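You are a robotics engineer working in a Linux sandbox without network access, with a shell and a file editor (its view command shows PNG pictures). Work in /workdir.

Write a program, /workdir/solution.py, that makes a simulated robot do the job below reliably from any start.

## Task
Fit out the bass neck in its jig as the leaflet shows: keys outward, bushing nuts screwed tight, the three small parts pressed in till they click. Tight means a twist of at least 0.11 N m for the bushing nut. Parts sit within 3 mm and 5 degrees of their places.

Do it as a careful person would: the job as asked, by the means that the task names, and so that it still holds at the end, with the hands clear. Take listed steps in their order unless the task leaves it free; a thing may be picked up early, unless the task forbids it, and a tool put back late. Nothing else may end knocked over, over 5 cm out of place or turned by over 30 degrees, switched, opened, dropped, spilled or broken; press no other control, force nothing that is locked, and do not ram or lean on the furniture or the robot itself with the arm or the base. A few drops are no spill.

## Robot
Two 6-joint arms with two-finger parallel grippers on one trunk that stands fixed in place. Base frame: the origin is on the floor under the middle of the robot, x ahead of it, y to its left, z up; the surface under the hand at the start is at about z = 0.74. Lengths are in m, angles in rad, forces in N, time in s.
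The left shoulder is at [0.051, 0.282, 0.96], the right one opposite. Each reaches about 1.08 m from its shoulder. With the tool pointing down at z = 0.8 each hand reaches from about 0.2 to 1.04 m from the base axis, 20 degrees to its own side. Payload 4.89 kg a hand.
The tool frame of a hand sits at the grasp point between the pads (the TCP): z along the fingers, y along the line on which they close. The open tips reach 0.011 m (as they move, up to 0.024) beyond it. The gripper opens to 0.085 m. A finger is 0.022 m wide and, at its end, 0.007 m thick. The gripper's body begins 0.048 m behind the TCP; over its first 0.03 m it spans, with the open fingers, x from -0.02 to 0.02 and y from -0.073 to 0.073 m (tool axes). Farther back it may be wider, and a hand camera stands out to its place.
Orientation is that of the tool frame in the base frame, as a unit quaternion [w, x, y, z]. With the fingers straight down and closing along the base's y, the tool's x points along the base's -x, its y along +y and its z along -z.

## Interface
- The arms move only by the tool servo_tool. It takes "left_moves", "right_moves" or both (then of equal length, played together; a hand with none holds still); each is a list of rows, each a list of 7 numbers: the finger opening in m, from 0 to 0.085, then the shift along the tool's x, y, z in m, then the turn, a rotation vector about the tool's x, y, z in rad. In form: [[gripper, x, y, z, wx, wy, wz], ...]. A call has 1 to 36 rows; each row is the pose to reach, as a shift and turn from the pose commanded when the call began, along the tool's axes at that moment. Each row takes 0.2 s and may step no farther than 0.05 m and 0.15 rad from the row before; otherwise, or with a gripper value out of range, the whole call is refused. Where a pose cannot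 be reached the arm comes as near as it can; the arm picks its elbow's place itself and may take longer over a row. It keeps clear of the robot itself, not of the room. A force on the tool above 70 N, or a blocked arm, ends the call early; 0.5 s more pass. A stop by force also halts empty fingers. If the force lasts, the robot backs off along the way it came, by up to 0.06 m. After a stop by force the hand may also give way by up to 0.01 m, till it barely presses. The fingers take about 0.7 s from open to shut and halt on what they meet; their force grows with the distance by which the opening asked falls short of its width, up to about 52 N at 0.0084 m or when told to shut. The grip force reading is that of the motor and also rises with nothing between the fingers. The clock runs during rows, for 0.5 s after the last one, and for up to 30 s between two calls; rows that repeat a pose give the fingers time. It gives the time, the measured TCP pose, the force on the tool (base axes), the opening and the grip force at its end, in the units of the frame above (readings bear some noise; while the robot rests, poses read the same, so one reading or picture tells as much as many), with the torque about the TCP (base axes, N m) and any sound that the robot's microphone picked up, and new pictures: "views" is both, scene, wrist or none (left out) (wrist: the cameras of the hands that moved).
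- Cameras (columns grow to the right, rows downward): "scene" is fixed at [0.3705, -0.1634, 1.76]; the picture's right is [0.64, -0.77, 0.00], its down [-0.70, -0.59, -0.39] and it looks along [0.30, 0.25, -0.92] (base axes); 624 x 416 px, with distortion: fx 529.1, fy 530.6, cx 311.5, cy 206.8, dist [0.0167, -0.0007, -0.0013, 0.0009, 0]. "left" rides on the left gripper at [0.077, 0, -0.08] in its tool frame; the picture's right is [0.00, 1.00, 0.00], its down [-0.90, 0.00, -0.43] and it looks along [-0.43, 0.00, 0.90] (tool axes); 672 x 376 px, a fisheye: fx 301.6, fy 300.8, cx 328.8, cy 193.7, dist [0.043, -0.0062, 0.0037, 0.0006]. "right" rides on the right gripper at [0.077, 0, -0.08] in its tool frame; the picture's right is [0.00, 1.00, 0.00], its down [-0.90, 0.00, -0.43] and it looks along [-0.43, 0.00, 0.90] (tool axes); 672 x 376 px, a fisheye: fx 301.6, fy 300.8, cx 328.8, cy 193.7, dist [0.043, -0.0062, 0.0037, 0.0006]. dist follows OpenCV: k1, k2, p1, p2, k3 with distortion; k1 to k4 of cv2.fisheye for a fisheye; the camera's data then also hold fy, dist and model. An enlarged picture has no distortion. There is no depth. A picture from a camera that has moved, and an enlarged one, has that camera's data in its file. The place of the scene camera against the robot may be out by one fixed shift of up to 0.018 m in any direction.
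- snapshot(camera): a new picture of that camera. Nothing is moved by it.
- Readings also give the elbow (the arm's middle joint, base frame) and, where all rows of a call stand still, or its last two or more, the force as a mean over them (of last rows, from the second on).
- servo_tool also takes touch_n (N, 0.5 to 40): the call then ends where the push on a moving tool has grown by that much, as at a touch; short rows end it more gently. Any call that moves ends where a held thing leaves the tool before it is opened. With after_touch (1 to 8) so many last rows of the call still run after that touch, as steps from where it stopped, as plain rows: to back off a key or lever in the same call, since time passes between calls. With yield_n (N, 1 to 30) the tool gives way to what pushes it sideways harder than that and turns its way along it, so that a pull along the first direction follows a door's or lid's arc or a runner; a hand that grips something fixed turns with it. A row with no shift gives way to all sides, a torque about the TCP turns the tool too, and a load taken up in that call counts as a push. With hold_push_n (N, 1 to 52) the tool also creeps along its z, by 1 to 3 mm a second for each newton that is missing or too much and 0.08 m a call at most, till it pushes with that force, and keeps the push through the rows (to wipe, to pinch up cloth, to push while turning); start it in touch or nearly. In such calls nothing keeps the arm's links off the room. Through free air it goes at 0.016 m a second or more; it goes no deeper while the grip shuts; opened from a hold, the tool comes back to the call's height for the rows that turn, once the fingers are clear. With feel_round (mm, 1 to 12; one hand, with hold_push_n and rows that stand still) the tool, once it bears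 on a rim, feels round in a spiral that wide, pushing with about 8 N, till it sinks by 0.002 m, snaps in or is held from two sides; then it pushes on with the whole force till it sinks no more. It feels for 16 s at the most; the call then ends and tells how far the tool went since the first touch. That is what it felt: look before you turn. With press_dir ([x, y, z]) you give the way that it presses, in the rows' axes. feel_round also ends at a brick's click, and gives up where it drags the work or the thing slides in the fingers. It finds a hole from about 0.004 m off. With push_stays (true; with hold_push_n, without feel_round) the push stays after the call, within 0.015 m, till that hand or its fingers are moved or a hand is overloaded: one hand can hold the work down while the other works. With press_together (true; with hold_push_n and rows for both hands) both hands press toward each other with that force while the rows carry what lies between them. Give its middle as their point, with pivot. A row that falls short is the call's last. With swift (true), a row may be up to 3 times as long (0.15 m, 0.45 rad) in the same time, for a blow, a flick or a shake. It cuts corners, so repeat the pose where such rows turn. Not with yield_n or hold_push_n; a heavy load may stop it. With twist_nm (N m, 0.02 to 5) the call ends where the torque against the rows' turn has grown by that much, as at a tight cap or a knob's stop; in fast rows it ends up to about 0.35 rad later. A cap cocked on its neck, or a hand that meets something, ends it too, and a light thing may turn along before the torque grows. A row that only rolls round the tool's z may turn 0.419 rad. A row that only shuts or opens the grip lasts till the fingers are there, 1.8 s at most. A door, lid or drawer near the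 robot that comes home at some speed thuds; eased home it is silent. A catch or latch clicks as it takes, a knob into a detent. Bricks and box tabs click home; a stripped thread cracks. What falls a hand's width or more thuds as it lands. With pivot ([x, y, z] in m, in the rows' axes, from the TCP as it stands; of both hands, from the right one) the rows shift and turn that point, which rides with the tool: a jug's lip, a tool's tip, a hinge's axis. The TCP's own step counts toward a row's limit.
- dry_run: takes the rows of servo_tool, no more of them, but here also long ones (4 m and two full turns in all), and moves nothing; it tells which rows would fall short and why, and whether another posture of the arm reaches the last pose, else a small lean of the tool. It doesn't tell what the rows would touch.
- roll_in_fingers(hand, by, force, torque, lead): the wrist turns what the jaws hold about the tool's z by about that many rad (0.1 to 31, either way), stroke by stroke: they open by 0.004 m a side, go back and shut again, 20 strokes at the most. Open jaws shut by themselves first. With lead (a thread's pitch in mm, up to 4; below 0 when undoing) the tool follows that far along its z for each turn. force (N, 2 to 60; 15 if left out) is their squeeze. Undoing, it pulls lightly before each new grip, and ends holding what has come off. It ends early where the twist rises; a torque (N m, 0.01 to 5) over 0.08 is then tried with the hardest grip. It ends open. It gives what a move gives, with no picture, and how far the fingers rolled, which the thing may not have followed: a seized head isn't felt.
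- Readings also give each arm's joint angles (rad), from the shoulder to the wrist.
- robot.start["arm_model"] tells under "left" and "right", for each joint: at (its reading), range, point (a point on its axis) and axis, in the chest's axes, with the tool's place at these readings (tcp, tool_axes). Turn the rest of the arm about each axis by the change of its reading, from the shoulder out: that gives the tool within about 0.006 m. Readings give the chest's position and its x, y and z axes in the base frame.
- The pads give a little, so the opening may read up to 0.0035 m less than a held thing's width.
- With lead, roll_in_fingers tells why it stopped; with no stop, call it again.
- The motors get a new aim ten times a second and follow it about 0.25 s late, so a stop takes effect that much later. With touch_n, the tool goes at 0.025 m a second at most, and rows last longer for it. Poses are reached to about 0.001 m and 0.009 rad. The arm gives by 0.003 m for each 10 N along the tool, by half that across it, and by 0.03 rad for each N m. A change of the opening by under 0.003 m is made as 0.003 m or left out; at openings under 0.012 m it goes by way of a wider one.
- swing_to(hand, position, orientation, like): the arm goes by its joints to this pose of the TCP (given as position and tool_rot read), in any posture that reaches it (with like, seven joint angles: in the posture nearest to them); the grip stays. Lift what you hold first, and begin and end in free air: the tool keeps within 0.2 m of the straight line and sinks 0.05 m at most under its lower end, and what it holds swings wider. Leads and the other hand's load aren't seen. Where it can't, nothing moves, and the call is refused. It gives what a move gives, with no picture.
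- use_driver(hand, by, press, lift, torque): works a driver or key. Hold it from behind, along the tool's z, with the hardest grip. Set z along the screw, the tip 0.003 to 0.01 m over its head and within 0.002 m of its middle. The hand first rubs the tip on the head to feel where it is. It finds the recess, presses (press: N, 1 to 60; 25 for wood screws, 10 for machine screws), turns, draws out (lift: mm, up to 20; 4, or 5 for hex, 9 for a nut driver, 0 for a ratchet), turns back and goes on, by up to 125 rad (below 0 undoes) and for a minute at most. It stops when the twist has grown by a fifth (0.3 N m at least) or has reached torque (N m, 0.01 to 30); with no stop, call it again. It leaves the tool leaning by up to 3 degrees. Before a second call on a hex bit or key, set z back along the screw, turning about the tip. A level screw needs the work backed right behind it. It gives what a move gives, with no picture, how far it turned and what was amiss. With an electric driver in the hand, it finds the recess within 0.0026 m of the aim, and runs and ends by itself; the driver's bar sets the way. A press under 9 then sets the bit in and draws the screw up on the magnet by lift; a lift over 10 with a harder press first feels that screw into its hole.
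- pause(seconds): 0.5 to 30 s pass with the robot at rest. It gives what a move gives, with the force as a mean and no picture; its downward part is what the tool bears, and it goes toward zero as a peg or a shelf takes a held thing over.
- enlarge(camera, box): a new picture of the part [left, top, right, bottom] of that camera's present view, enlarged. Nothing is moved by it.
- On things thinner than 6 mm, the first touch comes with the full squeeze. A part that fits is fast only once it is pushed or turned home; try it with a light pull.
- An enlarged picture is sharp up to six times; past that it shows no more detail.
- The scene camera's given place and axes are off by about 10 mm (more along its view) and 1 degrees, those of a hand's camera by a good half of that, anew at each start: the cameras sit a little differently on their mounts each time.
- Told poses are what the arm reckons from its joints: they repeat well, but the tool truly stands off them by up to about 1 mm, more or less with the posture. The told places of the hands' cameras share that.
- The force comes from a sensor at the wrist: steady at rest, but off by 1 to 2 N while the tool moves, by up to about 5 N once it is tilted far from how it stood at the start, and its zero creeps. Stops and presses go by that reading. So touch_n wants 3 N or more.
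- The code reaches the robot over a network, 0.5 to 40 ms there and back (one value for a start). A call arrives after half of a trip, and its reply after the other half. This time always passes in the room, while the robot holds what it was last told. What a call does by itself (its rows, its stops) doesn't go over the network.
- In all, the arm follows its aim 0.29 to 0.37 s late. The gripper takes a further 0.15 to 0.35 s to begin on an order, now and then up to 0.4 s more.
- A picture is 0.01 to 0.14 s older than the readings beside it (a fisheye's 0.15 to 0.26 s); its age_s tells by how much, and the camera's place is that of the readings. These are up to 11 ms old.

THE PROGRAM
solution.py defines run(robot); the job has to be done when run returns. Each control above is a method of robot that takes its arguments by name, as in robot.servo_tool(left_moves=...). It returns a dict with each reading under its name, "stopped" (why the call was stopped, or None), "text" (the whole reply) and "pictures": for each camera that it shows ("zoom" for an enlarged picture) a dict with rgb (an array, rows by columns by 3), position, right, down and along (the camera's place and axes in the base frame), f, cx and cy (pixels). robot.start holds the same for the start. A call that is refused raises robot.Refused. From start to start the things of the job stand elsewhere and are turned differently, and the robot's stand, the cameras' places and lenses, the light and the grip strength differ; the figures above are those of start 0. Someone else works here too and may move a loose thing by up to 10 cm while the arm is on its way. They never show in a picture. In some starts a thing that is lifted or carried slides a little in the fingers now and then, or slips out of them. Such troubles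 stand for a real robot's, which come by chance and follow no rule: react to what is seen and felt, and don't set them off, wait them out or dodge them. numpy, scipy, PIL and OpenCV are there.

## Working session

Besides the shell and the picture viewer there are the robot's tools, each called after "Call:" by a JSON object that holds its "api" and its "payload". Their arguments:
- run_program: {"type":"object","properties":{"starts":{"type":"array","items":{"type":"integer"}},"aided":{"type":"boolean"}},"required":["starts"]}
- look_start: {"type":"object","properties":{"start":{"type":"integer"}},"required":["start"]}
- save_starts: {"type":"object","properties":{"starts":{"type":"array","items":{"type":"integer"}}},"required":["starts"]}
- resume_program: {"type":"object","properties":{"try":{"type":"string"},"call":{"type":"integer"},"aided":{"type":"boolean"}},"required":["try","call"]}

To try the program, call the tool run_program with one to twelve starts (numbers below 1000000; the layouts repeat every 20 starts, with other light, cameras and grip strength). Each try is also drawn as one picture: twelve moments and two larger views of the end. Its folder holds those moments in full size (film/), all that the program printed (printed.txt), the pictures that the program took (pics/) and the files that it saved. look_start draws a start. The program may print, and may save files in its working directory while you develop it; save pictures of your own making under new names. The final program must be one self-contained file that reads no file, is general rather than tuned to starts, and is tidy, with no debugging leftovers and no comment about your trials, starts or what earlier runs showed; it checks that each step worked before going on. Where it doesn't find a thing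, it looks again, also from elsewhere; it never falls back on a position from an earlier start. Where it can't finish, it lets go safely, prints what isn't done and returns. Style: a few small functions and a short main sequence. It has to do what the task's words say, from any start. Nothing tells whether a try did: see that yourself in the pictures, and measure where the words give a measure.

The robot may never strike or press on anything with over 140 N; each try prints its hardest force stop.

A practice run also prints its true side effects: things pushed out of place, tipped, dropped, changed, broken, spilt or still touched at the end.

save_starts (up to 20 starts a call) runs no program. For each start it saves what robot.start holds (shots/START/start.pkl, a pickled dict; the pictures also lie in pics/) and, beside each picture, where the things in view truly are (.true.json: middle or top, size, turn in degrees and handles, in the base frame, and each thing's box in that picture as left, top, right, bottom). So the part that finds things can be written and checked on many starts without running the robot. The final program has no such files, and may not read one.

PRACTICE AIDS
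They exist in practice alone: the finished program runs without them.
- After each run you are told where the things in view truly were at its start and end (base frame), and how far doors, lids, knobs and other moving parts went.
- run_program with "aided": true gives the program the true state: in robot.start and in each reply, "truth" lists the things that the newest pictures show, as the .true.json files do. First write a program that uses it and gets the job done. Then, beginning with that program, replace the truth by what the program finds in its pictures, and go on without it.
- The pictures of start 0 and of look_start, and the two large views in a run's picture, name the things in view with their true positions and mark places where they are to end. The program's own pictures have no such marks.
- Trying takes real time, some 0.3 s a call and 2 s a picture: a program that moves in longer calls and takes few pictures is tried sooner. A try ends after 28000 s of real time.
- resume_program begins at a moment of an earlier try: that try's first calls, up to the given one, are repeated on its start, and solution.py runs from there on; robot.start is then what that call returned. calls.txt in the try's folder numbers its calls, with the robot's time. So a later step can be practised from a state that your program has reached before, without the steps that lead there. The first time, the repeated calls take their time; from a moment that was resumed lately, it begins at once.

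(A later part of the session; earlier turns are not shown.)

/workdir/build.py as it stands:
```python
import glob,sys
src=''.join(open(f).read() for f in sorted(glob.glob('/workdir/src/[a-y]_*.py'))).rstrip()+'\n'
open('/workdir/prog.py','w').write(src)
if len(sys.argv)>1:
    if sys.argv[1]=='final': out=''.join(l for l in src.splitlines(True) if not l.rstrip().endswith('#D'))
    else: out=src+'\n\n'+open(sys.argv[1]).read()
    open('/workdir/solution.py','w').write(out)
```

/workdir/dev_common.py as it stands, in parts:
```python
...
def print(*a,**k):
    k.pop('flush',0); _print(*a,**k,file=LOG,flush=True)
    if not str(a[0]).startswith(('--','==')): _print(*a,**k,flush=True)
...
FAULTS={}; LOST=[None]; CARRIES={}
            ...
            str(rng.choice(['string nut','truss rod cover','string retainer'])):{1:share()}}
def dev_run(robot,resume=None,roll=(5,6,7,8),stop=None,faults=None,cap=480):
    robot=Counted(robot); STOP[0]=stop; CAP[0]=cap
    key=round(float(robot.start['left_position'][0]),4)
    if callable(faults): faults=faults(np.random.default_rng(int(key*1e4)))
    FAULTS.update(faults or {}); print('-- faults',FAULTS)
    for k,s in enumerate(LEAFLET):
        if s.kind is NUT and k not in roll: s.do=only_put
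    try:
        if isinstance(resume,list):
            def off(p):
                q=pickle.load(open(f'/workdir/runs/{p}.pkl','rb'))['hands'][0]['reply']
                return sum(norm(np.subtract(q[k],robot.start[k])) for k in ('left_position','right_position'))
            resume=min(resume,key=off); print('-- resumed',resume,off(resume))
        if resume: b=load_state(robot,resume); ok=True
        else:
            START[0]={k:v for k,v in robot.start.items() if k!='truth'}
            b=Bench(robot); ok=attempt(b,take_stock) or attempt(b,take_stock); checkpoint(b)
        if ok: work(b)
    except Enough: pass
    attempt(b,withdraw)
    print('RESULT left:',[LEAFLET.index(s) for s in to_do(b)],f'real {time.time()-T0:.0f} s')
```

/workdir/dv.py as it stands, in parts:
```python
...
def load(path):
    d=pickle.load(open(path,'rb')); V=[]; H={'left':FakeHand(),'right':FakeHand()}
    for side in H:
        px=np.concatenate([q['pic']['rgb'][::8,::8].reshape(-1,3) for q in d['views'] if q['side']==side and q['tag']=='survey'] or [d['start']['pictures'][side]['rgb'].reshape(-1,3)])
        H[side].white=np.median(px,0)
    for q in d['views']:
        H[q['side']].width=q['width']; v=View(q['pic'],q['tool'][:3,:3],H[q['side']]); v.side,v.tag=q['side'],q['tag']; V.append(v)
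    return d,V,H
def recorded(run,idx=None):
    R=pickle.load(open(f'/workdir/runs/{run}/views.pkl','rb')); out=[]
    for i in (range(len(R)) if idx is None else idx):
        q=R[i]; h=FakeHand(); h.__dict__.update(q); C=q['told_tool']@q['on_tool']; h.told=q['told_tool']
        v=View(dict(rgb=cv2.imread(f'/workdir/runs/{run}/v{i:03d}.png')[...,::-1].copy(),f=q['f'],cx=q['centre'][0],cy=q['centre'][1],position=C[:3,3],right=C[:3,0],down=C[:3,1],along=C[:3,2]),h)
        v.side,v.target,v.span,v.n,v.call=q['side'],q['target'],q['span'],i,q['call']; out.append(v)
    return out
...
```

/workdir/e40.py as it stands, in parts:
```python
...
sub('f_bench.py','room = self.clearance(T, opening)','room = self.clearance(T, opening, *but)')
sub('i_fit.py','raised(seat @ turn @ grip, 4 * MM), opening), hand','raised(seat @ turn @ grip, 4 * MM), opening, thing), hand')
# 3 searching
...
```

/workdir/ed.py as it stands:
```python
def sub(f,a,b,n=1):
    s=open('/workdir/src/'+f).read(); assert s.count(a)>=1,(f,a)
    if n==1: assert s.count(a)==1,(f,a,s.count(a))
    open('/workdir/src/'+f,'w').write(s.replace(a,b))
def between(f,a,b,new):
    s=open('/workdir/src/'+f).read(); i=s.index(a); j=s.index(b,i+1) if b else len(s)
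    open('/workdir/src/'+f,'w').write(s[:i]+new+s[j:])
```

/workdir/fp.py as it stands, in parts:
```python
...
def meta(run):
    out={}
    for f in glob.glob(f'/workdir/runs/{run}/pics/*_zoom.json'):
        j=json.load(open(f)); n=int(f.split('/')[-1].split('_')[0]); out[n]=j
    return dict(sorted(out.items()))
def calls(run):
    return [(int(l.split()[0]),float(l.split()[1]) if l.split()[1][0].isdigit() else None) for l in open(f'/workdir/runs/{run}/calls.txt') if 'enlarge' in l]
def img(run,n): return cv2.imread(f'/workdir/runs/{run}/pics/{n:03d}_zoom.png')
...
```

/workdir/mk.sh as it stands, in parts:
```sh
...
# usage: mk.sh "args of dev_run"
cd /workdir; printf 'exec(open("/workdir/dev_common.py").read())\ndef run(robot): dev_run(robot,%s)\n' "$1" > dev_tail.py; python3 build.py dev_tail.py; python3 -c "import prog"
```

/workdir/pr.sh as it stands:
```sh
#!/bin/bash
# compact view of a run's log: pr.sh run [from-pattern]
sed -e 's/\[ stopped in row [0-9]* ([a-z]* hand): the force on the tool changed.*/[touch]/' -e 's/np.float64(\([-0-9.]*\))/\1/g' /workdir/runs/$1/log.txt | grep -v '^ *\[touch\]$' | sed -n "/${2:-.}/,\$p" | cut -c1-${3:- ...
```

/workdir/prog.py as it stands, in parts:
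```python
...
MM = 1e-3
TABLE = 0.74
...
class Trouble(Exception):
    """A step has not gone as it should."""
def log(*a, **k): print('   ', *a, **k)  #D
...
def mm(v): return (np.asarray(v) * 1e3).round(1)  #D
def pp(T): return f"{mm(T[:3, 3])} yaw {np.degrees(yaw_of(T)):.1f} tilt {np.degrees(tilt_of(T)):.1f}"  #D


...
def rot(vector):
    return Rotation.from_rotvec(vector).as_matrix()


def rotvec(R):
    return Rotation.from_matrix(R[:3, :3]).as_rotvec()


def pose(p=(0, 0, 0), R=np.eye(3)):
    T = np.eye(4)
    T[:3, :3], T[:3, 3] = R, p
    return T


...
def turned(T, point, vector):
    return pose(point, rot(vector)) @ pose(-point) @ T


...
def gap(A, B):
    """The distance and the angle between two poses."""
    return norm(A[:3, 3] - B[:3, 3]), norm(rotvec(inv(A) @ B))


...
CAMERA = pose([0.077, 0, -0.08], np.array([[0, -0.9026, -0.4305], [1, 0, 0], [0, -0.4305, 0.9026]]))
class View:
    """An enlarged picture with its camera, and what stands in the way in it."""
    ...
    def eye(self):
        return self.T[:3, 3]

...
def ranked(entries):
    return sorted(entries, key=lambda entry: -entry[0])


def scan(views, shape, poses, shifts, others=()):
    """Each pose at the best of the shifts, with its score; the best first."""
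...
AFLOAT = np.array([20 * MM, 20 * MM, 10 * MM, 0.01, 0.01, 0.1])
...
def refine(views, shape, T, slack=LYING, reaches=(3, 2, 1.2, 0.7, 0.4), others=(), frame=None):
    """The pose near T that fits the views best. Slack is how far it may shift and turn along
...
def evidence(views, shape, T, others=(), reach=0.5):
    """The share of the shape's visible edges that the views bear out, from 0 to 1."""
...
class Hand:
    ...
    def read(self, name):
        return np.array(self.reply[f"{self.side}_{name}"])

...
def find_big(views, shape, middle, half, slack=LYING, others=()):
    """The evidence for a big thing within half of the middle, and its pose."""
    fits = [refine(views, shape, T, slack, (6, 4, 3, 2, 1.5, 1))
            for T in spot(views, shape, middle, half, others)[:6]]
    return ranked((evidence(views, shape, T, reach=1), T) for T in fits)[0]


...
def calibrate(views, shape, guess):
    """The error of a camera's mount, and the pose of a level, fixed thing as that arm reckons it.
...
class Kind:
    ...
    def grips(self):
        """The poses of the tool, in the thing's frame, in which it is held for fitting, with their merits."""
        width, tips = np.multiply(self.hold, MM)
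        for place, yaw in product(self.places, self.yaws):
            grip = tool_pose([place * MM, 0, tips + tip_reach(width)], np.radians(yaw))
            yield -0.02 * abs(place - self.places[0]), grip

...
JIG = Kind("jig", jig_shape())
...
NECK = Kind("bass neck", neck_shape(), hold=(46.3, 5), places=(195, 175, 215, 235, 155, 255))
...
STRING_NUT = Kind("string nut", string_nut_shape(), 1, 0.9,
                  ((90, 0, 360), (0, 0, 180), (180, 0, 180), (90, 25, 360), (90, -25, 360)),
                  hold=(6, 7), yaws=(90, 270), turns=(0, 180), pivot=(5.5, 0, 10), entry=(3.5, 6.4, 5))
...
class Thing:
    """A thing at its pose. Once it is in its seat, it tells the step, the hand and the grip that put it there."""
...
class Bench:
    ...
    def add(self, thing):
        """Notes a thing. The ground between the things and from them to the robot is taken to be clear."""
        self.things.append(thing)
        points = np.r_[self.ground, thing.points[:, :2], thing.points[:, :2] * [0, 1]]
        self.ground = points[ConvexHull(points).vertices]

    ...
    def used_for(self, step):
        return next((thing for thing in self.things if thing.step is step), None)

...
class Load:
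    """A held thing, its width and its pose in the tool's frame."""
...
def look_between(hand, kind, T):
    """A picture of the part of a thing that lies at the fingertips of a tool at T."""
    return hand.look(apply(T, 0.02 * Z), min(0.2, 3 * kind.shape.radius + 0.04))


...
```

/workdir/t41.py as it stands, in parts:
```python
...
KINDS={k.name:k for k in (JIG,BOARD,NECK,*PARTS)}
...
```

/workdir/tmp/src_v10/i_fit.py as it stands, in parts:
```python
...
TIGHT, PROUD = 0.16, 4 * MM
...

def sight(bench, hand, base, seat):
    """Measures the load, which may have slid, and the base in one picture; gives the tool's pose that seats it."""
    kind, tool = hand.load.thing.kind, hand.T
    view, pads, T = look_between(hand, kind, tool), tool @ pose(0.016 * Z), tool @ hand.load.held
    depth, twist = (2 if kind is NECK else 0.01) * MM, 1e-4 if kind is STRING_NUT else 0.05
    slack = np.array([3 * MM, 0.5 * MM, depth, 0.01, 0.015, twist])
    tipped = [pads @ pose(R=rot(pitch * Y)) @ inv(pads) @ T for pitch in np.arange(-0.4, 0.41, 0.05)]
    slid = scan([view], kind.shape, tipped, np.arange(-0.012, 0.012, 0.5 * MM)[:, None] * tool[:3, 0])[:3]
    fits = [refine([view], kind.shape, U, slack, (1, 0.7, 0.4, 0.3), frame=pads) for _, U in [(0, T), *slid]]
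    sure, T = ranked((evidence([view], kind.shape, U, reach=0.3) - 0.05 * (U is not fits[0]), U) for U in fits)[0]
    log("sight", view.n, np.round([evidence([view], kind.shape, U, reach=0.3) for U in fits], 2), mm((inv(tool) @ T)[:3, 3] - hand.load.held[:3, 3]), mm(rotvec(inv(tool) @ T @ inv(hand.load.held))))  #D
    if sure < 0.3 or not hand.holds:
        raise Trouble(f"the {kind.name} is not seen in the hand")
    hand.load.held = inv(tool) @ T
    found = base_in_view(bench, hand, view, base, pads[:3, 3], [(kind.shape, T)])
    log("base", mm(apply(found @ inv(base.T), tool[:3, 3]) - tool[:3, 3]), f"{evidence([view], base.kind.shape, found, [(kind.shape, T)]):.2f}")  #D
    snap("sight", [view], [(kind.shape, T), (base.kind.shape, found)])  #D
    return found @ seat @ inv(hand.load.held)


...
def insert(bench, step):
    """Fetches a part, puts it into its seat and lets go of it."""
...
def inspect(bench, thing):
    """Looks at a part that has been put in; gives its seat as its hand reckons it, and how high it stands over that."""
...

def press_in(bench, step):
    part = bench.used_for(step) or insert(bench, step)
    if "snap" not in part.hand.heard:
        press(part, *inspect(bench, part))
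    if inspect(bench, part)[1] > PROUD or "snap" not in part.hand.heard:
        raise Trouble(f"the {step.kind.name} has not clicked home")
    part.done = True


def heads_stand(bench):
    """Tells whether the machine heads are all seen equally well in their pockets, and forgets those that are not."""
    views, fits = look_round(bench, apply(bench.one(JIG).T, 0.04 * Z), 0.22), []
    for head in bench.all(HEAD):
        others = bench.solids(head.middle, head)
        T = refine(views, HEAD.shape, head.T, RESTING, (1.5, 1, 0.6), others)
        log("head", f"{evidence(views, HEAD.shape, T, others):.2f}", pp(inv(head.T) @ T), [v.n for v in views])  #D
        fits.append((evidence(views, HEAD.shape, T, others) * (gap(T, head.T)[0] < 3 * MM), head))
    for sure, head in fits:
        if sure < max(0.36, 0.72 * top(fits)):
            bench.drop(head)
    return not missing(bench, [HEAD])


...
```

```bash
cd /workdir && python3 - <<'E'
from ed import *
between('i_fit.py','def sight(','    log("sight"','''def sight(bench, hand, base, seat):
    """Measures the load, which may have slid, and the base in one picture; gives the tool's pose that seats it.
    The more the load would have tipped in the fingers, the better the picture has to bear that out."""
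    def likeliest(scored):
        return ranked((score - 0.05 * (U is not kept) - 2 * gap(T, U)[1] ** 2, U) for score, U in scored)

    def fitted(U):
        return refine([view], kind.shape, U, slack, (1, 0.7, 0.4, 0.3), frame=pads)

    kind, tool = hand.load.thing.kind, hand.T
    view, pads, T = look_between(hand, kind, tool), tool @ pose(0.016 * Z), tool @ hand.load.held
    depth, twist = (2 if kind is NECK else 0.01) * MM, 1e-4 if kind is STRING_NUT else 0.05
    slack = np.array([3 * MM, 0.5 * MM, depth, 0.01, 0.015, twist])
    kept, tipped = fitted(T), [turned(T, pads[:3, 3], pitch * tool[:3, 1]) for pitch in np.arange(-0.4, 0.41, 0.05)]
    slid = likeliest(scan([view], kind.shape, tipped, np.arange(-0.012, 0.012, 0.5 * MM)[:, None] * tool[:3, 0]))
    fits = [kept, *(fitted(U) for _, U in slid[:3])]
    sure, T = likeliest((evidence([view], kind.shape, U, reach=0.3), U) for U in fits)[0]
''')
sub('i_fit.py','''    if inspect(bench, part)[1] > PROUD or "snap" not in part.hand.heard:
        raise''','''    if inspect(bench, part)[1] > PROUD or "snap" not in part.hand.heard:
        part.step = None
        raise''')
E
./mk.sh "" && cat > t63.py <<'E'
from t41 import *
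import fp, types
run='041_start120'; M=fp.meta(run); C=dict(zip(M,fp.calls(run)))
def view(n,mount=np.zeros(6),width=.085):
    j=M[n]; axes=rot(rotvec(np.array([j['right'],j['down'],j['along']]).T)); CAM=pose(CAMERA[:3,3],rot(rotvec(CAMERA)))
    h=types.SimpleNamespace(told=pose(j['position'],axes)@inv(CAM),width=width,world=np.eye(4),mount=mount)
    v=View(dict(j,rgb=fp.img(run,n)[...,::-1].copy()),h); v.n=n; return v
N=list(M); 
if __name__=='__main__':
  mounts=[]
  firsts=[k for k,n in enumerate(N[:30]) if M[n]['position'][2]>1.12]; print(firsts,[round(M[n]['position'][2],2) for n in N[:28]])
  for a in firsts[:2]:
    sure,guess=find_big([view(N[a])],JIG.shape,np.r_[.62,.1,TABLE+.024],(.25,.3),AFLOAT); print(sure,pp(guess))
    mount,T=calibrate([view(n) for n in N[a+1:a+12]],JIG.shape,guess); mounts.append(mount); print(mm(mount),pp(T))
  pickle.dump(mounts,open('tmp/m120.pkl','wb'))
E
python3 t63.py
```

```text
[0, 12] [1.15, 1.04, 1.04, 1.04, 1.04, 0.9, 0.9, 0.9, 0.9, 0.97, 0.93, 0.93, 1.15, 1.04, 1.04, 1.04, 1.04, 0.9, 0.9, 0.9, 0.9, 0.97, 0.97, 0.93, 0.93, 1.04, 1.04, 1.04]
0.9239047054111165 [710.31 151.07 737.29] yaw -90.00 tilt 0.40
[ 0.07 -1.28 -0.76 -2.27 -4.55 -0.01] [711.59 150.84 738.9 ] yaw -90.08 tilt 0.16
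0.9276679122191881 [715.78 146.13 739.78] yaw -90.16 tilt 0.16
[-0.05  1.97  0.13 -8.39  1.7  -1.04] [714.38 151.91 739.39] yaw -90.19 tilt 0.29
```

```bash
cd /workdir && cat > t64.py <<'E'
from t63 import *
import prog
mounts=pickle.load(open('tmp/m120.pkl','rb'))
def old(view,kind,tool,T):
    pads=tool@pose(.016*Z); depth,twist=(2 if kind is NECK else .01)*MM,1e-4 if kind is STRING_NUT else .05
    slack=np.array([3*MM,.5*MM,depth,.01,.015,twist])
    tipped=[pads@pose(R=rot(p*Y))@inv(pads)@T for p in np.arange(-.4,.41,.05)]
    slid=scan([view],kind.shape,tipped,np.arange(-.012,.012,.5*MM)[:,None]*tool[:3,0])[:3]
    fits=[refine([view],kind.shape,U,slack,(1,.7,.4,.3),frame=pads) for _,U in [(0,T),*slid]]
    return ranked((evidence([view],kind.shape,U,reach=.3)-.05*(U is not fits[0]),U) for U in fits)[0]
def new(view,kind,tool,held):
    h=types.SimpleNamespace(T=tool,holds=True,load=Load(Thing(kind,None),0,held),look=lambda *a:view)
    prog.base_in_view=lambda *a:np.eye(4); prog.log=lambda *a:None
    prog.sight(None,h,Thing(JIG,np.eye(4)),np.eye(4)); return tool@h.load.held
def show(tool,T,U): return f"dx {((U-T)[:3,3]@tool[:3,0])*1e3:5.1f} pitch {rotvec(U@inv(T))@tool[:3,1]:5.2f}"
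for n,side in ((853,1),(858,1),(1322,0),(1330,0)):
    v=view(n,mounts[side],.006); tool=v.tool
    for dx in (-3,-2,-1,0,1,2,3):
      for dz in (-.5,.5):
        held=pose([dx*MM,0,dz*MM])@inv(next(STRING_NUT.grips())[1]); T=tool@held; N0=pose([-dx*MM*tool[k,0] for k in range(3)])@T
        s,U=old(v,STRING_NUT,tool,T); print(n,dx,dz,'old',f'{s:.2f}',show(tool,N0,U),'| new',show(tool,N0,new(v,STRING_NUT,tool,held)))
E
python3 t64.py
```

```text
853 -3 -0.5 old 0.60 dx   0.3 pitch  0.01 | new dx   0.2 pitch  0.01
853 -3 0.5 old 0.59 dx  -0.5 pitch -0.00 | new dx  -0.5 pitch -0.00
853 -2 -0.5 old 0.62 dx  -1.4 pitch -0.29 | new dx  -2.1 pitch  0.00
853 -2 0.5 old 0.64 dx  -2.0 pitch -0.25 | new dx  -0.5 pitch -0.00
853 -1 -0.5 old 0.61 dx   0.3 pitch  0.01 | new dx   0.3 pitch  0.01
853 -1 0.5 old 0.64 dx  -0.5 pitch -0.00 | new dx  -0.5 pitch -0.00
853 0 -0.5 old 0.65 dx  -1.7 pitch -0.29 | new dx   0.3 pitch  0.01
853 0 0.5 old 0.64 dx  -0.5 pitch -0.00 | new dx  -0.5 pitch -0.00
853 1 -0.5 old 0.66 dx   0.3 pitch  0.01 | new dx   0.3 pitch  0.01
853 1 0.5 old 0.59 dx  -2.6 pitch -0.26 | new dx  -0.5 pitch -0.00
853 2 -0.5 old 0.60 dx   0.3 pitch  0.01 | new dx   0.3 pitch  0.01
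853 2 0.5 old 0.59 dx  -3.0 pitch -0.31 | new dx  -0.5 pitch -0.00
853 3 -0.5 old 0.61 dx   0.5 pitch  0.01 | new dx   0.5 pitch  0.01
853 3 0.5 old 0.59 dx  -0.5 pitch -0.00 | new dx  -0.5 pitch -0.00
858 -3 -0.5 old 0.70 dx   0.4 pitch  0.00 | new dx   0.4 pitch  0.00
858 -3 0.5 old 0.62 dx  -0.5 pitch -0.01 | new dx  -0.5 pitch -0.01
858 -2 -0.5 old 0.70 dx   0.3 pitch  0.00 | new dx   0.4 pitch  0.00
858 -2 0.5 old 0.62 dx  -0.5 pitch -0.01 | new dx  -0.5 pitch -0.01
858 -1 -0.5 old 0.70 dx   0.3 pitch  0.00 | new dx   0.3 pitch  0.00
858 -1 0.5 old 0.67 dx  -0.6 pitch -0.01 | new dx  -0.6 pitch -0.01
858 0 -0.5 old 0.75 dx   0.3 pitch  0.00 | new dx   0.3 pitch  0.00
858 0 0.5 old 0.67 dx  -0.6 pitch -0.01 | new dx  -0.6 pitch -0.01
858 1 -0.5 old 0.75 dx   0.3 pitch  0.00 | new dx   0.3 pitch  0.00
858 1 0.5 old 0.62 dx  -0.7 pitch -0.01 | new dx  -0.7 pitch -0.01
858 2 -0.5 old 0.70 dx   0.3 pitch  0.00 | new dx   0.3 pitch  0.00
858 2 0.5 old 0.62 dx  -0.6 pitch -0.01 | new dx  -0.6 pitch -0.01
858 3 -0.5 old 0.70 dx   0.3 pitch  0.00 | new dx   0.3 pitch  0.00
858 3 0.5 old 0.62 dx  -0.6 pitch -0.01 | new dx  -0.6 pitch -0.01
1322 -3 -0.5 old 0.51 dx   0.3 pitch -0.00 | new dx   0.3 pitch -0.00
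1322 -3 0.5 old 0.50 dx  -0.5 pitch -0.01 | new dx  -0.6 pitch -0.01
1322 -2 -0.5 old 0.51 dx   0.3 pitch -0.00 | new dx   0.3 pitch -0.00
1322 -2 0.5 old 0.51 dx  -0.6 pitch -0.01 | new dx  -0.6 pitch -0.01
1322 -1 -0.5 old 0.51 dx   0.3 pitch -0.00 | new dx   0.3 pitch -0.00
1322 -1 0.5 old 0.56 dx  -0.6 pitch -0.01 | new dx  -0.6 pitch -0.01
1322 0 -0.5 old 0.56 dx   0.3 pitch -0.00 | new dx   0.3 pitch -0.00
1322 0 0.5 old 0.56 dx  -0.6 pitch -0.01 | new dx  -0.6 pitch -0.01
1322 1 -0.5 old 0.56 dx   0.3 pitch -0.00 | new dx   0.3 pitch -0.00
1322 1 0.5 old 0.51 dx  -0.6 pitch -0.01 | new dx  -0.6 pitch -0.01
1322 2 -0.5 old 0.51 dx   0.3 pitch -0.00 | new dx   0.2 pitch -0.01
1322 2 0.5 old 0.51 dx  -0.6 pitch -0.01 | new dx  -0.6 pitch -0.01
1322 3 -0.5 old 0.51 dx   0.3 pitch -0.00 | new dx   0.3 pitch -0.00
1322 3 0.5 old 0.51 dx  -0.7 pitch -0.02 | new dx  -0.7 pitch -0.02
1330 -3 -0.5 old 0.59 dx   0.3 pitch -0.00 | new dx   0.4 pitch -0.00
1330 -3 0.5 old 0.47 dx  -3.0 pitch -0.01 | new dx  -0.5 pitch -0.02
1330 -2 -0.5 old 0.59 dx   0.3 pitch -0.00 | new dx   0.4 pitch -0.00
1330 -2 0.5 old 0.44 dx  -1.7 pitch -0.29 | new dx  -0.6 pitch -0.01
1330 -1 -0.5 old 0.59 dx   0.3 pitch -0.01 | new dx   0.3 pitch -0.01
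1330 -1 0.5 old 0.60 dx  -0.6 pitch -0.01 | new dx  -0.6 pitch -0.01
1330 0 -0.5 old 0.64 dx   0.3 pitch -0.00 | new dx   0.3 pitch -0.00
1330 0 0.5 old 0.60 dx  -0.6 pitch -0.01 | new dx  -0.6 pitch -0.01
1330 1 -0.5 old 0.64 dx   0.3 pitch -0.00 | new dx   0.3 pitch -0.00
1330 1 0.5 old 0.55 dx  -0.6 pitch -0.02 | new dx  -0.6 pitch -0.02
1330 2 -0.5 old 0.59 dx   0.3 pitch -0.00 | new dx   0.3 pitch -0.00
1330 2 0.5 old 0.54 dx  -0.7 pitch -0.02 | new dx  -0.6 pitch -0.01
1330 3 -0.5 old 0.59 dx   0.3 pitch -0.00 | new dx   0.3 pitch -0.00
1330 3 0.5 old 0.55 dx  -0.6 pitch -0.01 | new dx  -0.6 pitch -0.01
```

```bash
cd /workdir && grep -E -A3 "sight 96 " runs/024_start11/log.txt | cut -c1-160; cat > t65.py <<'E'
from t41 import *
import prog,types,re,glob,collections
def new(view,kind,tool,held):
    h=types.SimpleNamespace(T=tool,holds=True,load=Load(Thing(kind,None),0,held),look=lambda *a:view)
    prog.base_in_view=lambda *a:np.eye(4); prog.log=lambda *a:None
    try: prog.sight(None,h,Thing(JIG,np.eye(4)),np.eye(4))
    except Trouble: return None
    return h.load.held
S=collections.defaultdict(list)
for run in ('039_start61','039_start68','040_start41','040_start56','038_start59','036_start38'):
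    kind=None; done=collections.Counter()
    for l in open(f'runs/{run}/log.txt'):
        if m:=re.match(r'\s+pick \w+ (.*?) (\d+) e',l): kind=KINDS[m[1]]; first=True
        if (m:=re.match(r'\s+sight (\d+) ',l)) and first and kind is not NECK and done[kind]<1:
            first=False; done[kind]+=1; v=recorded(run,[int(m[1])])[0]; tool=v.tool
            def ev(H): return evidence([v],kind.shape,tool@H,reach=.3)
            H=max((H for _,g in kind.grips() if (H:=new(v,kind,tool,inv(g))) is not None),key=ev)
            for dx,pitch in ((0,0),(2,0),(-2,0),(5,0),(-5,0),(3,.1),(-3,-.1),(0,.2),(0,-.2)):
                R=new(v,kind,tool,pose(dx*MM*X)@turned(H,.016*Z,pitch*Y))
                S[kind.name,dx,pitch].append('lost' if R is None else f"{(R-H)[0,3]*1e3:4.1f}/{rotvec(R@inv(H))[1]:5.2f}")
for k in sorted(S): print(k,*S[k],sep='  ')
E
python3 t65.py
```

```text
    sight 96 [0.5  0.58 0.57 0.59] [ 3.6 -0.1 -0.2] [ 10.6 132.6  10.5]    base [-0.1  0.1  0. ] 0.78
    in [-0.   0.9  0.1] [-1.5  0.1  6.8]
    inspect 97 [ 0.9  0.5 -0.2] yaw 1.1 tilt 0.9 0.71
== state 3 at call 344, real 906 s, cpu 107 s, sim None
('bushing nut', -5, 0)   0.0/ 0.00   0.0/ 0.00   0.0/ 0.00  -0.0/-0.00   0.0/ 0.00   0.0/ 0.00
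('bushing nut', -3, -0.1)  -0.3/-0.01  -0.3/-0.00  -0.2/ 0.00  -0.3/-0.01  -0.3/-0.00  -0.2/-0.01
('bushing nut', -2, 0)   0.0/ 0.00   0.0/ 0.00   0.0/ 0.00  -0.0/-0.00   0.0/ 0.00   0.0/ 0.00
('bushing nut', 0, -0.2)  -3.2/-0.17  -0.1/-0.01  -3.2/-0.17  -0.1/-0.01  -0.2/-0.01  -0.1/-0.01
('bushing nut', 0, 0)   0.0/ 0.00   0.0/ 0.00   0.0/ 0.00  -0.0/-0.00   0.0/ 0.00   0.0/ 0.00
('bushing nut', 0, 0.2)   0.5/ 0.03   0.1/ 0.01   2.5/ 0.14   0.1/ 0.01   0.2/ 0.01   0.2/ 0.01
('bushing nut', 2, 0)   0.0/ 0.00  -0.2/-0.01   0.0/ 0.00  -0.0/-0.00   0.0/ 0.00   0.0/ 0.00
('bushing nut', 3, 0.1)   0.1/ 0.01  -0.3/-0.00   0.1/ 0.02  -0.0/ 0.01  -0.3/-0.00  -0.2/-0.00
('bushing nut', 5, 0)   0.0/ 0.00   0.0/ 0.00   0.0/ 0.00  -0.0/-0.00   0.0/ 0.00  -0.3/-0.01
('machine head', -5, 0)   0.0/ 0.00   0.0/ 0.00  -0.0/-0.00  -0.0/-0.00  -0.0/-0.00  -0.0/-0.00
('machine head', -3, -0.1)  -0.1/ 0.00  -0.1/ 0.00  -0.1/ 0.00  -0.1/ 0.00  -0.2/ 0.00  -0.2/ 0.00
('machine head', -2, 0)   0.0/ 0.00   0.0/ 0.00  -0.0/-0.00  -0.0/-0.00  -0.0/-0.00  -0.0/-0.00
('machine head', 0, -0.2)   0.0/ 0.00   0.0/ 0.00  -0.4/-0.13  -7.5/-0.22  -0.0/-0.00  -0.2/-0.05
('machine head', 0, 0)   0.0/ 0.00   0.0/ 0.00   0.0/ 0.00  -0.0/-0.00  -0.0/-0.00  -0.0/-0.00
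('machine head', 0, 0.2)   0.0/ 0.00   0.0/ 0.00   0.0/ 0.00   0.7/ 0.09  -0.0/-0.00  -0.0/-0.00
('machine head', 2, 0)   0.0/ 0.00   0.0/ 0.00   0.0/ 0.00  -0.0/-0.00  -0.0/-0.00  -0.0/-0.00
('machine head', 3, 0.1)  -0.1/ 0.00  -0.1/ 0.00  -0.1/ 0.00   0.6/ 0.09  -0.2/ 0.00  -0.2/ 0.00
('machine head', 5, 0)   0.0/ 0.00   0.0/ 0.00   0.0/ 0.00  -0.4/-0.02  -0.0/-0.00  -0.0/-0.00
('string nut', -5, 0)   0.0/ 0.00  -0.0/-0.00   0.1/-0.01   0.0/-0.00   0.0/-0.00
('string nut', -3, -0.1)  -0.2/-0.00  -0.2/-0.00  -0.3/-0.01  -0.3/-0.00  -0.2/-0.01
('string nut', -2, 0)   0.0/ 0.00  -0.0/-0.00  -0.0/-0.01   0.1/-0.00   0.0/-0.00
('string nut', 0, -0.2)  -2.6/-0.17  -2.0/-0.29  -1.6/-0.26  -1.7/-0.25  -1.9/-0.24
('string nut', 0, 0)   0.0/ 0.00  -0.0/-0.00  -0.0/-0.00   0.0/-0.00   0.0/-0.00
('string nut', 0, 0.2)   3.3/ 0.20   3.1/ 0.21   3.2/ 0.20   3.2/ 0.20   3.3/ 0.21
('string nut', 2, 0)  -0.1/-0.00  -0.0/-0.00   0.2/ 0.01   0.0/-0.00  -0.1/-0.01
('string nut', 3, 0.1)   4.5/ 0.10  -0.2/-0.00  -0.3/-0.00  -0.3/-0.00  -0.1/ 0.00
('string nut', 5, 0)  -0.3/-0.01  -0.0/-0.00   0.3/ 0.01   0.3/ 0.01   0.0/-0.00
('string retainer', -5, 0)  -0.2/-0.02  -0.2/-0.04  -0.0/-0.00  -0.4/-0.04
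('string retainer', -3, -0.1)  -0.7/-0.03  -0.7/-0.04  -0.7/-0.04  -1.6/-0.09
('string retainer', -2, 0)  -0.4/-0.03   0.0/ 0.00  -0.0/-0.00  -0.8/-0.05
('string retainer', 0, -0.2)  -2.9/-0.18  -0.5/-0.04  -0.5/-0.04  -2.8/-0.17
('string retainer', 0, 0)   0.0/ 0.00   0.0/ 0.00  -0.0/-0.00   0.0/-0.00
('string retainer', 0, 0.2)   0.9/ 0.09   1.2/ 0.11   1.5/ 0.12   0.4/ 0.07
('string retainer', 2, 0)   0.0/ 0.00   0.0/ 0.00  -0.0/-0.00  -1.0/-0.05
('string retainer', 3, 0.1)  -0.2/ 0.00   1.1/ 0.09  -0.3/-0.00   0.4/ 0.07
('string retainer', 5, 0)   0.0/ 0.00   0.0/ 0.00  -0.0/-0.00   0.0/-0.00
('truss rod cover', -5, 0)   0.0/-0.01  -0.6/ 0.03   0.0/ 0.00   0.0/ 0.00
('truss rod cover', -3, -0.1)  -0.3/-0.02  -0.3/ 0.00  -1.1/-0.08  -0.2/-0.01
('truss rod cover', -2, 0)  -0.1/-0.02  -0.4/ 0.03  -1.3/-0.01   0.0/ 0.00
('truss rod cover', 0, -0.2)  -3.3/-0.22   0.0/ 0.00  -1.1/-0.08   0.0/ 0.00
('truss rod cover', 0, 0)  -0.1/-0.01   0.0/ 0.00   0.0/ 0.00   0.0/ 0.00
('truss rod cover', 0, 0.2)  -0.0/ 0.01  -0.3/ 0.03  -0.1/ 0.04  -0.3/ 0.04
('truss rod cover', 2, 0)  -0.3/-0.02   0.1/ 0.00   0.0/ 0.00   0.0/ 0.00
('truss rod cover', 3, 0.1)  -0.3/-0.01  -0.3/-0.00  -0.2/ 0.03  -0.0/ 0.01
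('truss rod cover', 5, 0)  -0.4/-0.02   0.3/ 0.01   0.2/ 0.01   0.0/ 0.00
```

```bash
cd /workdir && python3 - <<'E'
from ed import *
between('i_fit.py','def press_in(','def heads_stand','''def press_in(bench, step):
    """A part that does not click counts as loose again, to be taken out and put in anew."""
    part = bench.used_for(step) or insert(bench, step)
    if "snap" not in part.hand.heard:
        press(part, *inspect(bench, part))
    if "snap" not in part.hand.heard:
        part.step = None
    if not part.step or inspect(bench, part)[1] > PROUD:
        raise Trouble(f"the {step.kind.name} has not clicked home")
    part.done = True


''')
s=open('dev_common.py').read()
s=s.replace("def dev_run(","""ONCE=set(); _press=press; _sight=sight
def press(part,*a):
    if FAULTS.get('noclick') and part.kind is not STRING_NUT and part.kind not in ONCE: ONCE.add(part.kind); print('PRACTICE no press of',part.kind.name); return
    _press(part,*a)
def sight(bench,hand,base,seat):
    G=_sight(bench,hand,base,seat)
    if FAULTS.get('noclick') and hand.load.thing.kind is STRING_NUT and STRING_NUT not in ONCE:
        ONCE.add(STRING_NUT); H=hand.load.held; hand.load.held=pose(2.9*MM*X)@turned(H,.016*Z,-.29*Y); print('PRACTICE false tip'); return G@H@inv(hand.load.held)
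    return G
def dev_run(""")
open('dev_common.py','w').write(s)
E
./mk.sh "roll=(),faults=dict(noclick=1),cap=420"
```

```text
(no output)
```

Call:
{"api": "run_program", "payload": {"starts": [40,43], "aided": true}}

```text
start 40: the program ran to its end; ended at 1700 s after 1004 calls; force stops 0; side effects: none; picture: runs/042_start40/film.png
truly, at the start (base frame, m): bass neck middle [0.852, -0.143, 0.752], turned -92.0 degrees; machine head middle [0.557, 0.3, 0.766], turned 11.0 degrees; machine head middle [0.527, 0.037, 0.766], turned 172.0 degrees; machine head middle [0.733, -0.308, 0.766], turned 85.0 degrees; machine head middle [0.612, -0.299, 0.766], turned 46.0 degrees; bushing nut middle [0.58, 0.039, 0.748], turned -167.0 degrees; bushing nut middle [0.645, 0.37, 0.748], turned -40.0 degrees; bushing nut middle [0.844, 0.142, 0.748], turned -134.0 degrees; bushing nut middle [0.571, -0.04, 0.748], turned -160.0 degrees; string nut middle [0.861, 0.208, 0.743], turned -142.0 degrees; truss rod cover middle [0.498, 0.157, 0.744], turned -152.0 degrees; string retainer middle [0.617, 0.079, 0.749], turned -111.0 degrees; parts board middle [0.755, 0.321, 0.749], turned -90.0 degrees
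truly, at the end (base frame, m): bass neck middle [0.714, -0.039, 0.785], turned -90.0 degrees; machine head middle [0.761, 0.177, 0.784], turned -90.0 degrees; machine head middle [0.665, 0.177, 0.784], turned 90.0 degrees; machine head middle [0.761, 0.125, 0.784], turned -90.0 degrees; machine head middle [0.665, 0.126, 0.784], turned 90.0 degrees; bushing nut middle [0.688, 0.177, 0.795], turned -150.0 degrees; bushing nut middle [0.688, 0.126, 0.795], turned -30.0 degrees; bushing nut middle [0.738, 0.178, 0.795], turned -149.0 degrees; bushing nut middle [0.738, 0.125, 0.795], turned -149.0 degrees; string nut middle [0.713, 0.043, 0.796], turned -90.0 degrees; truss rod cover middle [0.713, 0.071, 0.786], turned -90.0 degrees; string retainer middle [0.713, 0.1, 0.789], turned -135.0 degrees; clothes brush middle [0.465, -0.675, 0.818], turned -82.0 degrees; folded orange t-shirt middle [0.507, -0.677, 0.792], turned -90.0 degrees; sticker roll middle [0.555, -0.69, 0.814], turned -90.0 degrees; folded orange t-shirt middle [0.52, -0.678, 0.771], turned -89.0 degrees
PRACTICE false tip
Trouble: the string nut has not clicked home
PRACTICE no press of truss rod cover
Trouble: the truss rod cover has not clicked home
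PRACTICE no press of string retainer
Trouble: the string retainer has not clicked home
RESULT left: [] real 1624 s

start 43: the program ran to its end; ended at 1790 s after 996 calls; force stops 0; side effects: none; picture: runs/042_start43/film.png
truly, at the start (base frame, m): bass neck middle [0.692, -0.247, 0.752], turned -91.0 degrees; machine head middle [0.437, -0.227, 0.766], turned 109.0 degrees; machine head middle [0.498, -0.042, 0.766], turned 15.0 degrees; machine head middle [0.342, -0.303, 0.766], turned 36.0 degrees; machine head middle [0.448, -0.135, 0.766], turned 50.0 degrees; bushing nut middle [0.667, 0.138, 0.748], turned -4.0 degrees; bushing nut middle [0.571, 0.211, 0.76], turned -52.0 degrees; bushing nut middle [0.578, -0.103, 0.76], turned -61.0 degrees; bushing nut middle [0.413, 0.028, 0.748], turned -152.0 degrees; string nut middle [0.345, 0.099, 0.743], turned 102.0 degrees; truss rod cover middle [0.428, 0.119, 0.744], turned 54.0 degrees; string retainer middle [0.379, -0.114, 0.749], turned -111.0 degrees; parts board middle [0.622, 0.246, 0.749], turned -103.0 degrees; orange t-shirt middle [0.628, -0.676, 0.776], its own corners (two of the hem, then the upper outer ends) [[0.549, -0.68, 0.745], [0.621, -0.672, 0.745], [0.677, -0.774, 0.745], [0.573, -0.599, 0.745]], the middle of its top edge [0.712, -0.699, 0.749], 21% lying open; white tub middle [0.625, -0.685, 0.775], turned -90.0 degrees; sticker roll middle [0.405, -0.74, 0.814], turned -90.0 degrees
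truly, at the end (base frame, m): bass neck middle [0.562, -0.089, 0.785], turned -90.0 degrees; machine head middle [0.61, 0.075, 0.784], turned -91.0 degrees; machine head middle [0.611, 0.128, 0.784], turned -90.0 degrees; machine head middle [0.514, 0.075, 0.784], turned 90.0 degrees; machine head middle [0.515, 0.127, 0.784], turned 90.0 degrees; bushing nut middle [0.587, 0.075, 0.795], turned 0.0 degrees; bushing nut middle [0.588, 0.128, 0.795], turned -60.0 degrees; bushing nut middle [0.537, 0.075, 0.795], turned -60.0 degrees; bushing nut middle [0.538, 0.127, 0.795], turned -120.0 degrees; string nut middle [0.562, -0.007, 0.796], turned -90.0 degrees; truss rod cover middle [0.562, 0.021, 0.786], turned -90.0 degrees; string retainer middle [0.562, 0.049, 0.789], turned -164.0 degrees; sticker roll middle [0.405, -0.74, 0.814], turned -90.0 degrees; clothes brush middle [0.315, -0.725, 0.818], turned -82.0 degrees; folded orange t-shirt middle [0.357, -0.727, 0.792], turned -90.0 degrees; folded orange t-shirt middle [0.37, -0.728, 0.771], turned -89.0 degrees
PRACTICE false tip
PRACTICE no press of truss rod cover
Trouble: the truss rod cover has not clicked home
PRACTICE no press of string retainer
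Trouble: the string retainer has not clicked home
RESULT left: [] real 1614 s
```

```bash
cd /workdir && ./pr.sh 042_start40 "PRACTICE false" 150 | grep -v -E "spot 0\.[5-7]|base|down " | head -100; ./pr.sh 042_start43 "PRACTICE false" 150 | head -16
```

```text
PRACTICE false tip
    rim [-0.5 -0.1  6.3] [1.4 0.1 0.9]
    sight 175 [0.45 0.48 0.45 0.42] [-0.6  0.3  0. ] [-9.5  0.4  0. ]
    in [ 0.9 -0.4  6.8] [0.7 0.1 0.8]
    sight 177 [0.48 0.51 0.51 0.46] [-0.7  0.1  0. ] [-1.9  0.3 -0. ]
    in [-0.7 -0.  -0.4] [0.7 1.9 8.7]
    inspect 179 [0.1 0.4 0.9] yaw -0.1 tilt 0.7 aside 0.0 0.72
    push 20 [-0.3 -0.2  1.5] [ 2.6  3.  19.6]
    push 35 [-0.6 -0.3  1.3] [ 4.1  4.7 35.7]
    push 52 [-1.2 -0.3  0.6] [ 5.8  4.  52.7]
    push 52 [-1.3 -0.3  0.6] [ 5.5  3.8 52.7]
Trouble: the string nut has not clicked home
== state 10 at call 707, real 1184 s, cpu 132 s, sim 1281.0
    
-- step 9 string nut
    examine 1.08 ('string nut', '[703.9  43.1 790. ] yaw -89.8 tilt 4.3') [181, 182]
      more 1.11 ('string nut', '[703.9  41.8 790. ] yaw -90.0 tilt 1.9') [181, 182, 183, 184]
    merit -0.47 of 8
    pick left string nut 185 e 0.89 [-0.2 -0.   0. ] yaw -0
      grip 6.0 of 6.0 33.9 [0.5 0.5 2.2] [0.8 0.  0.2]
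    sight 186 [0.69 0.69 0.69 0.58] [-0.6  0.2  0. ] [-17.6  -8.6   0. ]
    rim [-0.1  0.1  0.8] [0.1 0.3 0.6]
    sight 188 [0.58 0.58 0.58 0.54] [-0.6 -0.3 -0. ] [-0.8 -8.5  0. ]
    in [ 0.5 -0.1  0.5] [ 0.4 -0.3  7.6]
    inspect 190 [ 0.1 -0.4  1.7] yaw -0.1 tilt 0.1 aside -0.1 0.88
      [ None | heard snap ]
    push 20 [-0.1 -0.5 -0.2] [-4.7  2.4 19.8]
    inspect 192 [ 0.  -0.6  0.5] yaw 0.0 tilt 0.5 aside -0.0 0.90
== state 11 at call 773, real 1289 s, cpu 137 s, sim None
    
-- step 10 truss rod cover
    examine 1.34 ('truss rod cover', '[497.4 156.  740.9] yaw -151.6 tilt 0.8') [194, 195]
    merit -0.33 of 3
    pick left truss rod cover 196 e 0.88 [ 0.1  0.1 -0. ] yaw 28
      grip 22.0 of 22.0 36.0 [0.3 0.7 0.4] [-0.1  0.1 -0.1]
    sight 197 [0.62 0.62 0.61 0.61] [0.2 0.1 0.1] [-4.1 18.9  3. ]
    rim [0.4 0.1 0.9] [0.2 0.4 0.6]
    sight 199 [0.58 0.61 0.61 0.55] [-0.6  0.1 -0. ] [ 2.4 -4.9  2.7]
    in [ 0.9 -0.5  4.8] [0.  0.4 0.2]
    sight 201 [0.58 0.58 0.63 0.57] [0.  0.2 0. ] [3.1 2.9 1.5]
    in [-0.1 -0.4  0.9] [-0.1  1.4  8.4]
    inspect 203 [1.2 0.1 2.1] yaw 0.2 tilt 1.0 aside -0.1 0.86
PRACTICE no press of truss rod cover
Trouble: the truss rod cover has not clicked home
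== state 12 at call 823, real 1355 s, cpu 140 s, sim 1444.7
    
-- step 10 truss rod cover
    examine 1.18 ('truss rod cover', '[713.5  69.1 784.6] yaw -90.3 tilt 2.4') [205, 206]
    merit -0.05 of 16
    pick left truss rod cover 207 e 0.85 [ 0.1  0.3 -0. ] yaw -90
      grip 22.0 of 21.9 35.8 [0.4 0.3 0.8] [ 0.3 -0.2  0.7]
    merit 4.22 of 89
    examine 1.37 ('truss rod cover', '[573.3   0.6 740.9] yaw -28.7 tilt 0.4') [209, 210]
    merit -0.25 of 3
    pick left truss rod cover 211 e 0.83 [0.1 0.2 0. ] yaw -29
      grip 22.0 of 22.0 36.0 [0.3 0.1 0.3] [ 0.4  0.  -0.1]
    sight 212 [0.7  0.7  0.7  0.63] [ 0.4  0.1 -0.1] [ -0.5  22.4 -13.9]
    rim [0.1 0.1 1. ] [ 0.1 -0.1  1. ]
    sight 214 [0.66 0.66 0.59 0.65] [-0.4 -0.2  0. ] [-0.6 -2.2 -0.4]
    in [ 0.3 -0.2  1.3] [-1.4  0.8  8.3]
    inspect 216 [-0.1  0.2  3.8] yaw -0.3 tilt 0.6 aside 0.1 0.85
    push 20 [ 0.8 -0.4  1.2] [-2.8  2.4 19.1]
      [ None | heard snap ]
    push 35 [ 0.5 -0.2  0.4] [-8.9  3.4 34.4]
    inspect 218 [-0.4 -0.   1.9] yaw -0.4 tilt 1.6 aside -0.0 0.88
== state 13 at call 902, real 1468 s, cpu 145 s, sim None
    
-- step 11 string retainer
    examine 1.33 ('string retainer', '[617.9  78.6 739.9] yaw 176.1 tilt 0.3') [220, 221]
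    merit -0.05 of 46
    pick left string retainer 222 e 0.84 [-0.2  0.2  0. ] yaw 56
      grip 15.6 of 15.9 36.0 [-0.1  0.1  0.4] [-0.   0.1 -0.2]
    sight 223 [0.62 0.62 0.53 0.61] [-0.4  0.1 -0. ] [ 2.3  6.6 -9.9]
    rim [-0.5 -0.3 -0.3] [ 0.2 -0.1  0.5]
    sight 225 [0.67 0.66 0.68 0.68] [ 0.5  0.1 -0. ] [0.7 0.8 2. ]
    in [ 0.3 -0.3  1.6] [-2.   0.8  8.3]
    inspect 227 [0.3 0.6 2.3] yaw -2.7 tilt 1.5 aside -0.0 0.82
PRACTICE no press of string retainer
Trouble: the string retainer has not clicked home
== state 14 at call 946, real 1538 s, cpu 147 s, sim 1618.9
    
-- step 11 string retainer
    examine 1.08 ('string retainer', '[713.8 101.  785. ] yaw -155.0 tilt 3.0') [229, 230]
    merit -0.00 of 253
    pick left string retainer 231 e 0.78 [-1.3 -1.2 -0. ] yaw -5
      grip 15.2 of 15.9 36.0 [ 0.1 -0.2 -0.1] [ 0.4 -0.   0.6]
    sight 232 [0.36 0.48 0.46 0.54] [ 2.8 -0.1 -0. ] [-2.4 53.6  4.8]
    rim [-0.2  0.1  4.6] [ 0.1 -0.1  0.4]
    sight 234 [0.3  0.7  0.68 0.6 ] [-4.5  0.5  0.1] [ -3.6 -59.3   0.2]
    in [ 0.4 -0.6  1.2] [-1.7 -0.9  7.8]
    inspect 236 [0.6 0.1 1.4] yaw -0.2 tilt 1.9 aside -0.4 0.82
    push 20 [ 0.3 -0.1  1.1] [-4.2  1.4 19.8]
      [ None | heard snap ]
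    push 35 [-0.2 -0.   0.1] [-7.1  1.5 34.9]
    inspect 238 [0.8 0.1 0. ] yaw -0.4 tilt 2.0 aside -0.5 0.82
== state 15 at call 1002, real 1620 s, cpu 150 s, sim None
RESULT left: [] real 1624 s
PRACTICE false tip
    rim [-0.5  0.1  6.6] [-0.1 -1.4  0.6]
    sight 181 [0.43 0.51 0.5  0.48] [-2.3 -0.1  0.1] [-4.9 46.6 -0.1]
    base [ 0.4 -0.2  0. ] 0.71
    in [-0.6 -0.4 -1.6] [-1.8 -2.   8.4]
    inspect 183 [-0.2  0.6  1.2] yaw 0.6 tilt 0.1 aside -0.1 0.76
    inspect 185 [0.2 0.4 0.4] yaw 0.4 tilt 0.1 aside 0.2 0.93
== state 10 at call 771, real 1267 s, cpu 116 s, sim None
    
-- step 10 truss rod cover
    examine 1.38 ('truss rod cover', '[427.4 118.8 740.8] yaw 54.1 tilt 0.7') [187, 188]
    merit -0.29 of 3
    pick left truss rod cover 189 e 0.83 [-0.  -0.1  0. ] yaw 54
      down False [ 0.1 -0.4 -0.6]
      grip 21.9 of 22.0 33.4 [-1.  -0.2  0.9] [ 0.1 -0.4 -0.6]
    sight 190 [0.69 0.68 0.6  0.6 ] [ 0.4 -0.  -0. ] [-0.5 11.7  8.4]
```

```bash
cd /workdir && python3 build.py final && wc -l solution.py && grep -n '#' solution.py | head -40; grep -n 'log(\|snap(\|checkpoint' solution.py | head; awk 'length>120' solution.py | wc -l; python3 -c "import solution; print('ok')"; python3 -m pyflakes solution.py 2>&1 | head
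```

```text
1808 solution.py
29:# ---------------------------------------------------------------- poses
93:# ---------------------------------------------------------------- models
278:# ---------------------------------------------------------------- pictures
470:# ---------------------------------------------------------------- hands
675:# ---------------------------------------------------------------- the bench from above
762:# ---------------------------------------------------------------- the things on the bench
998:# ---------------------------------------------------------------- finding
1252:# ---------------------------------------------------------------- handling
1499:# ---------------------------------------------------------------- fitting
1759:# ---------------------------------------------------------------- the leaflet
0
ok
python3.13: No module named pyflakes
```

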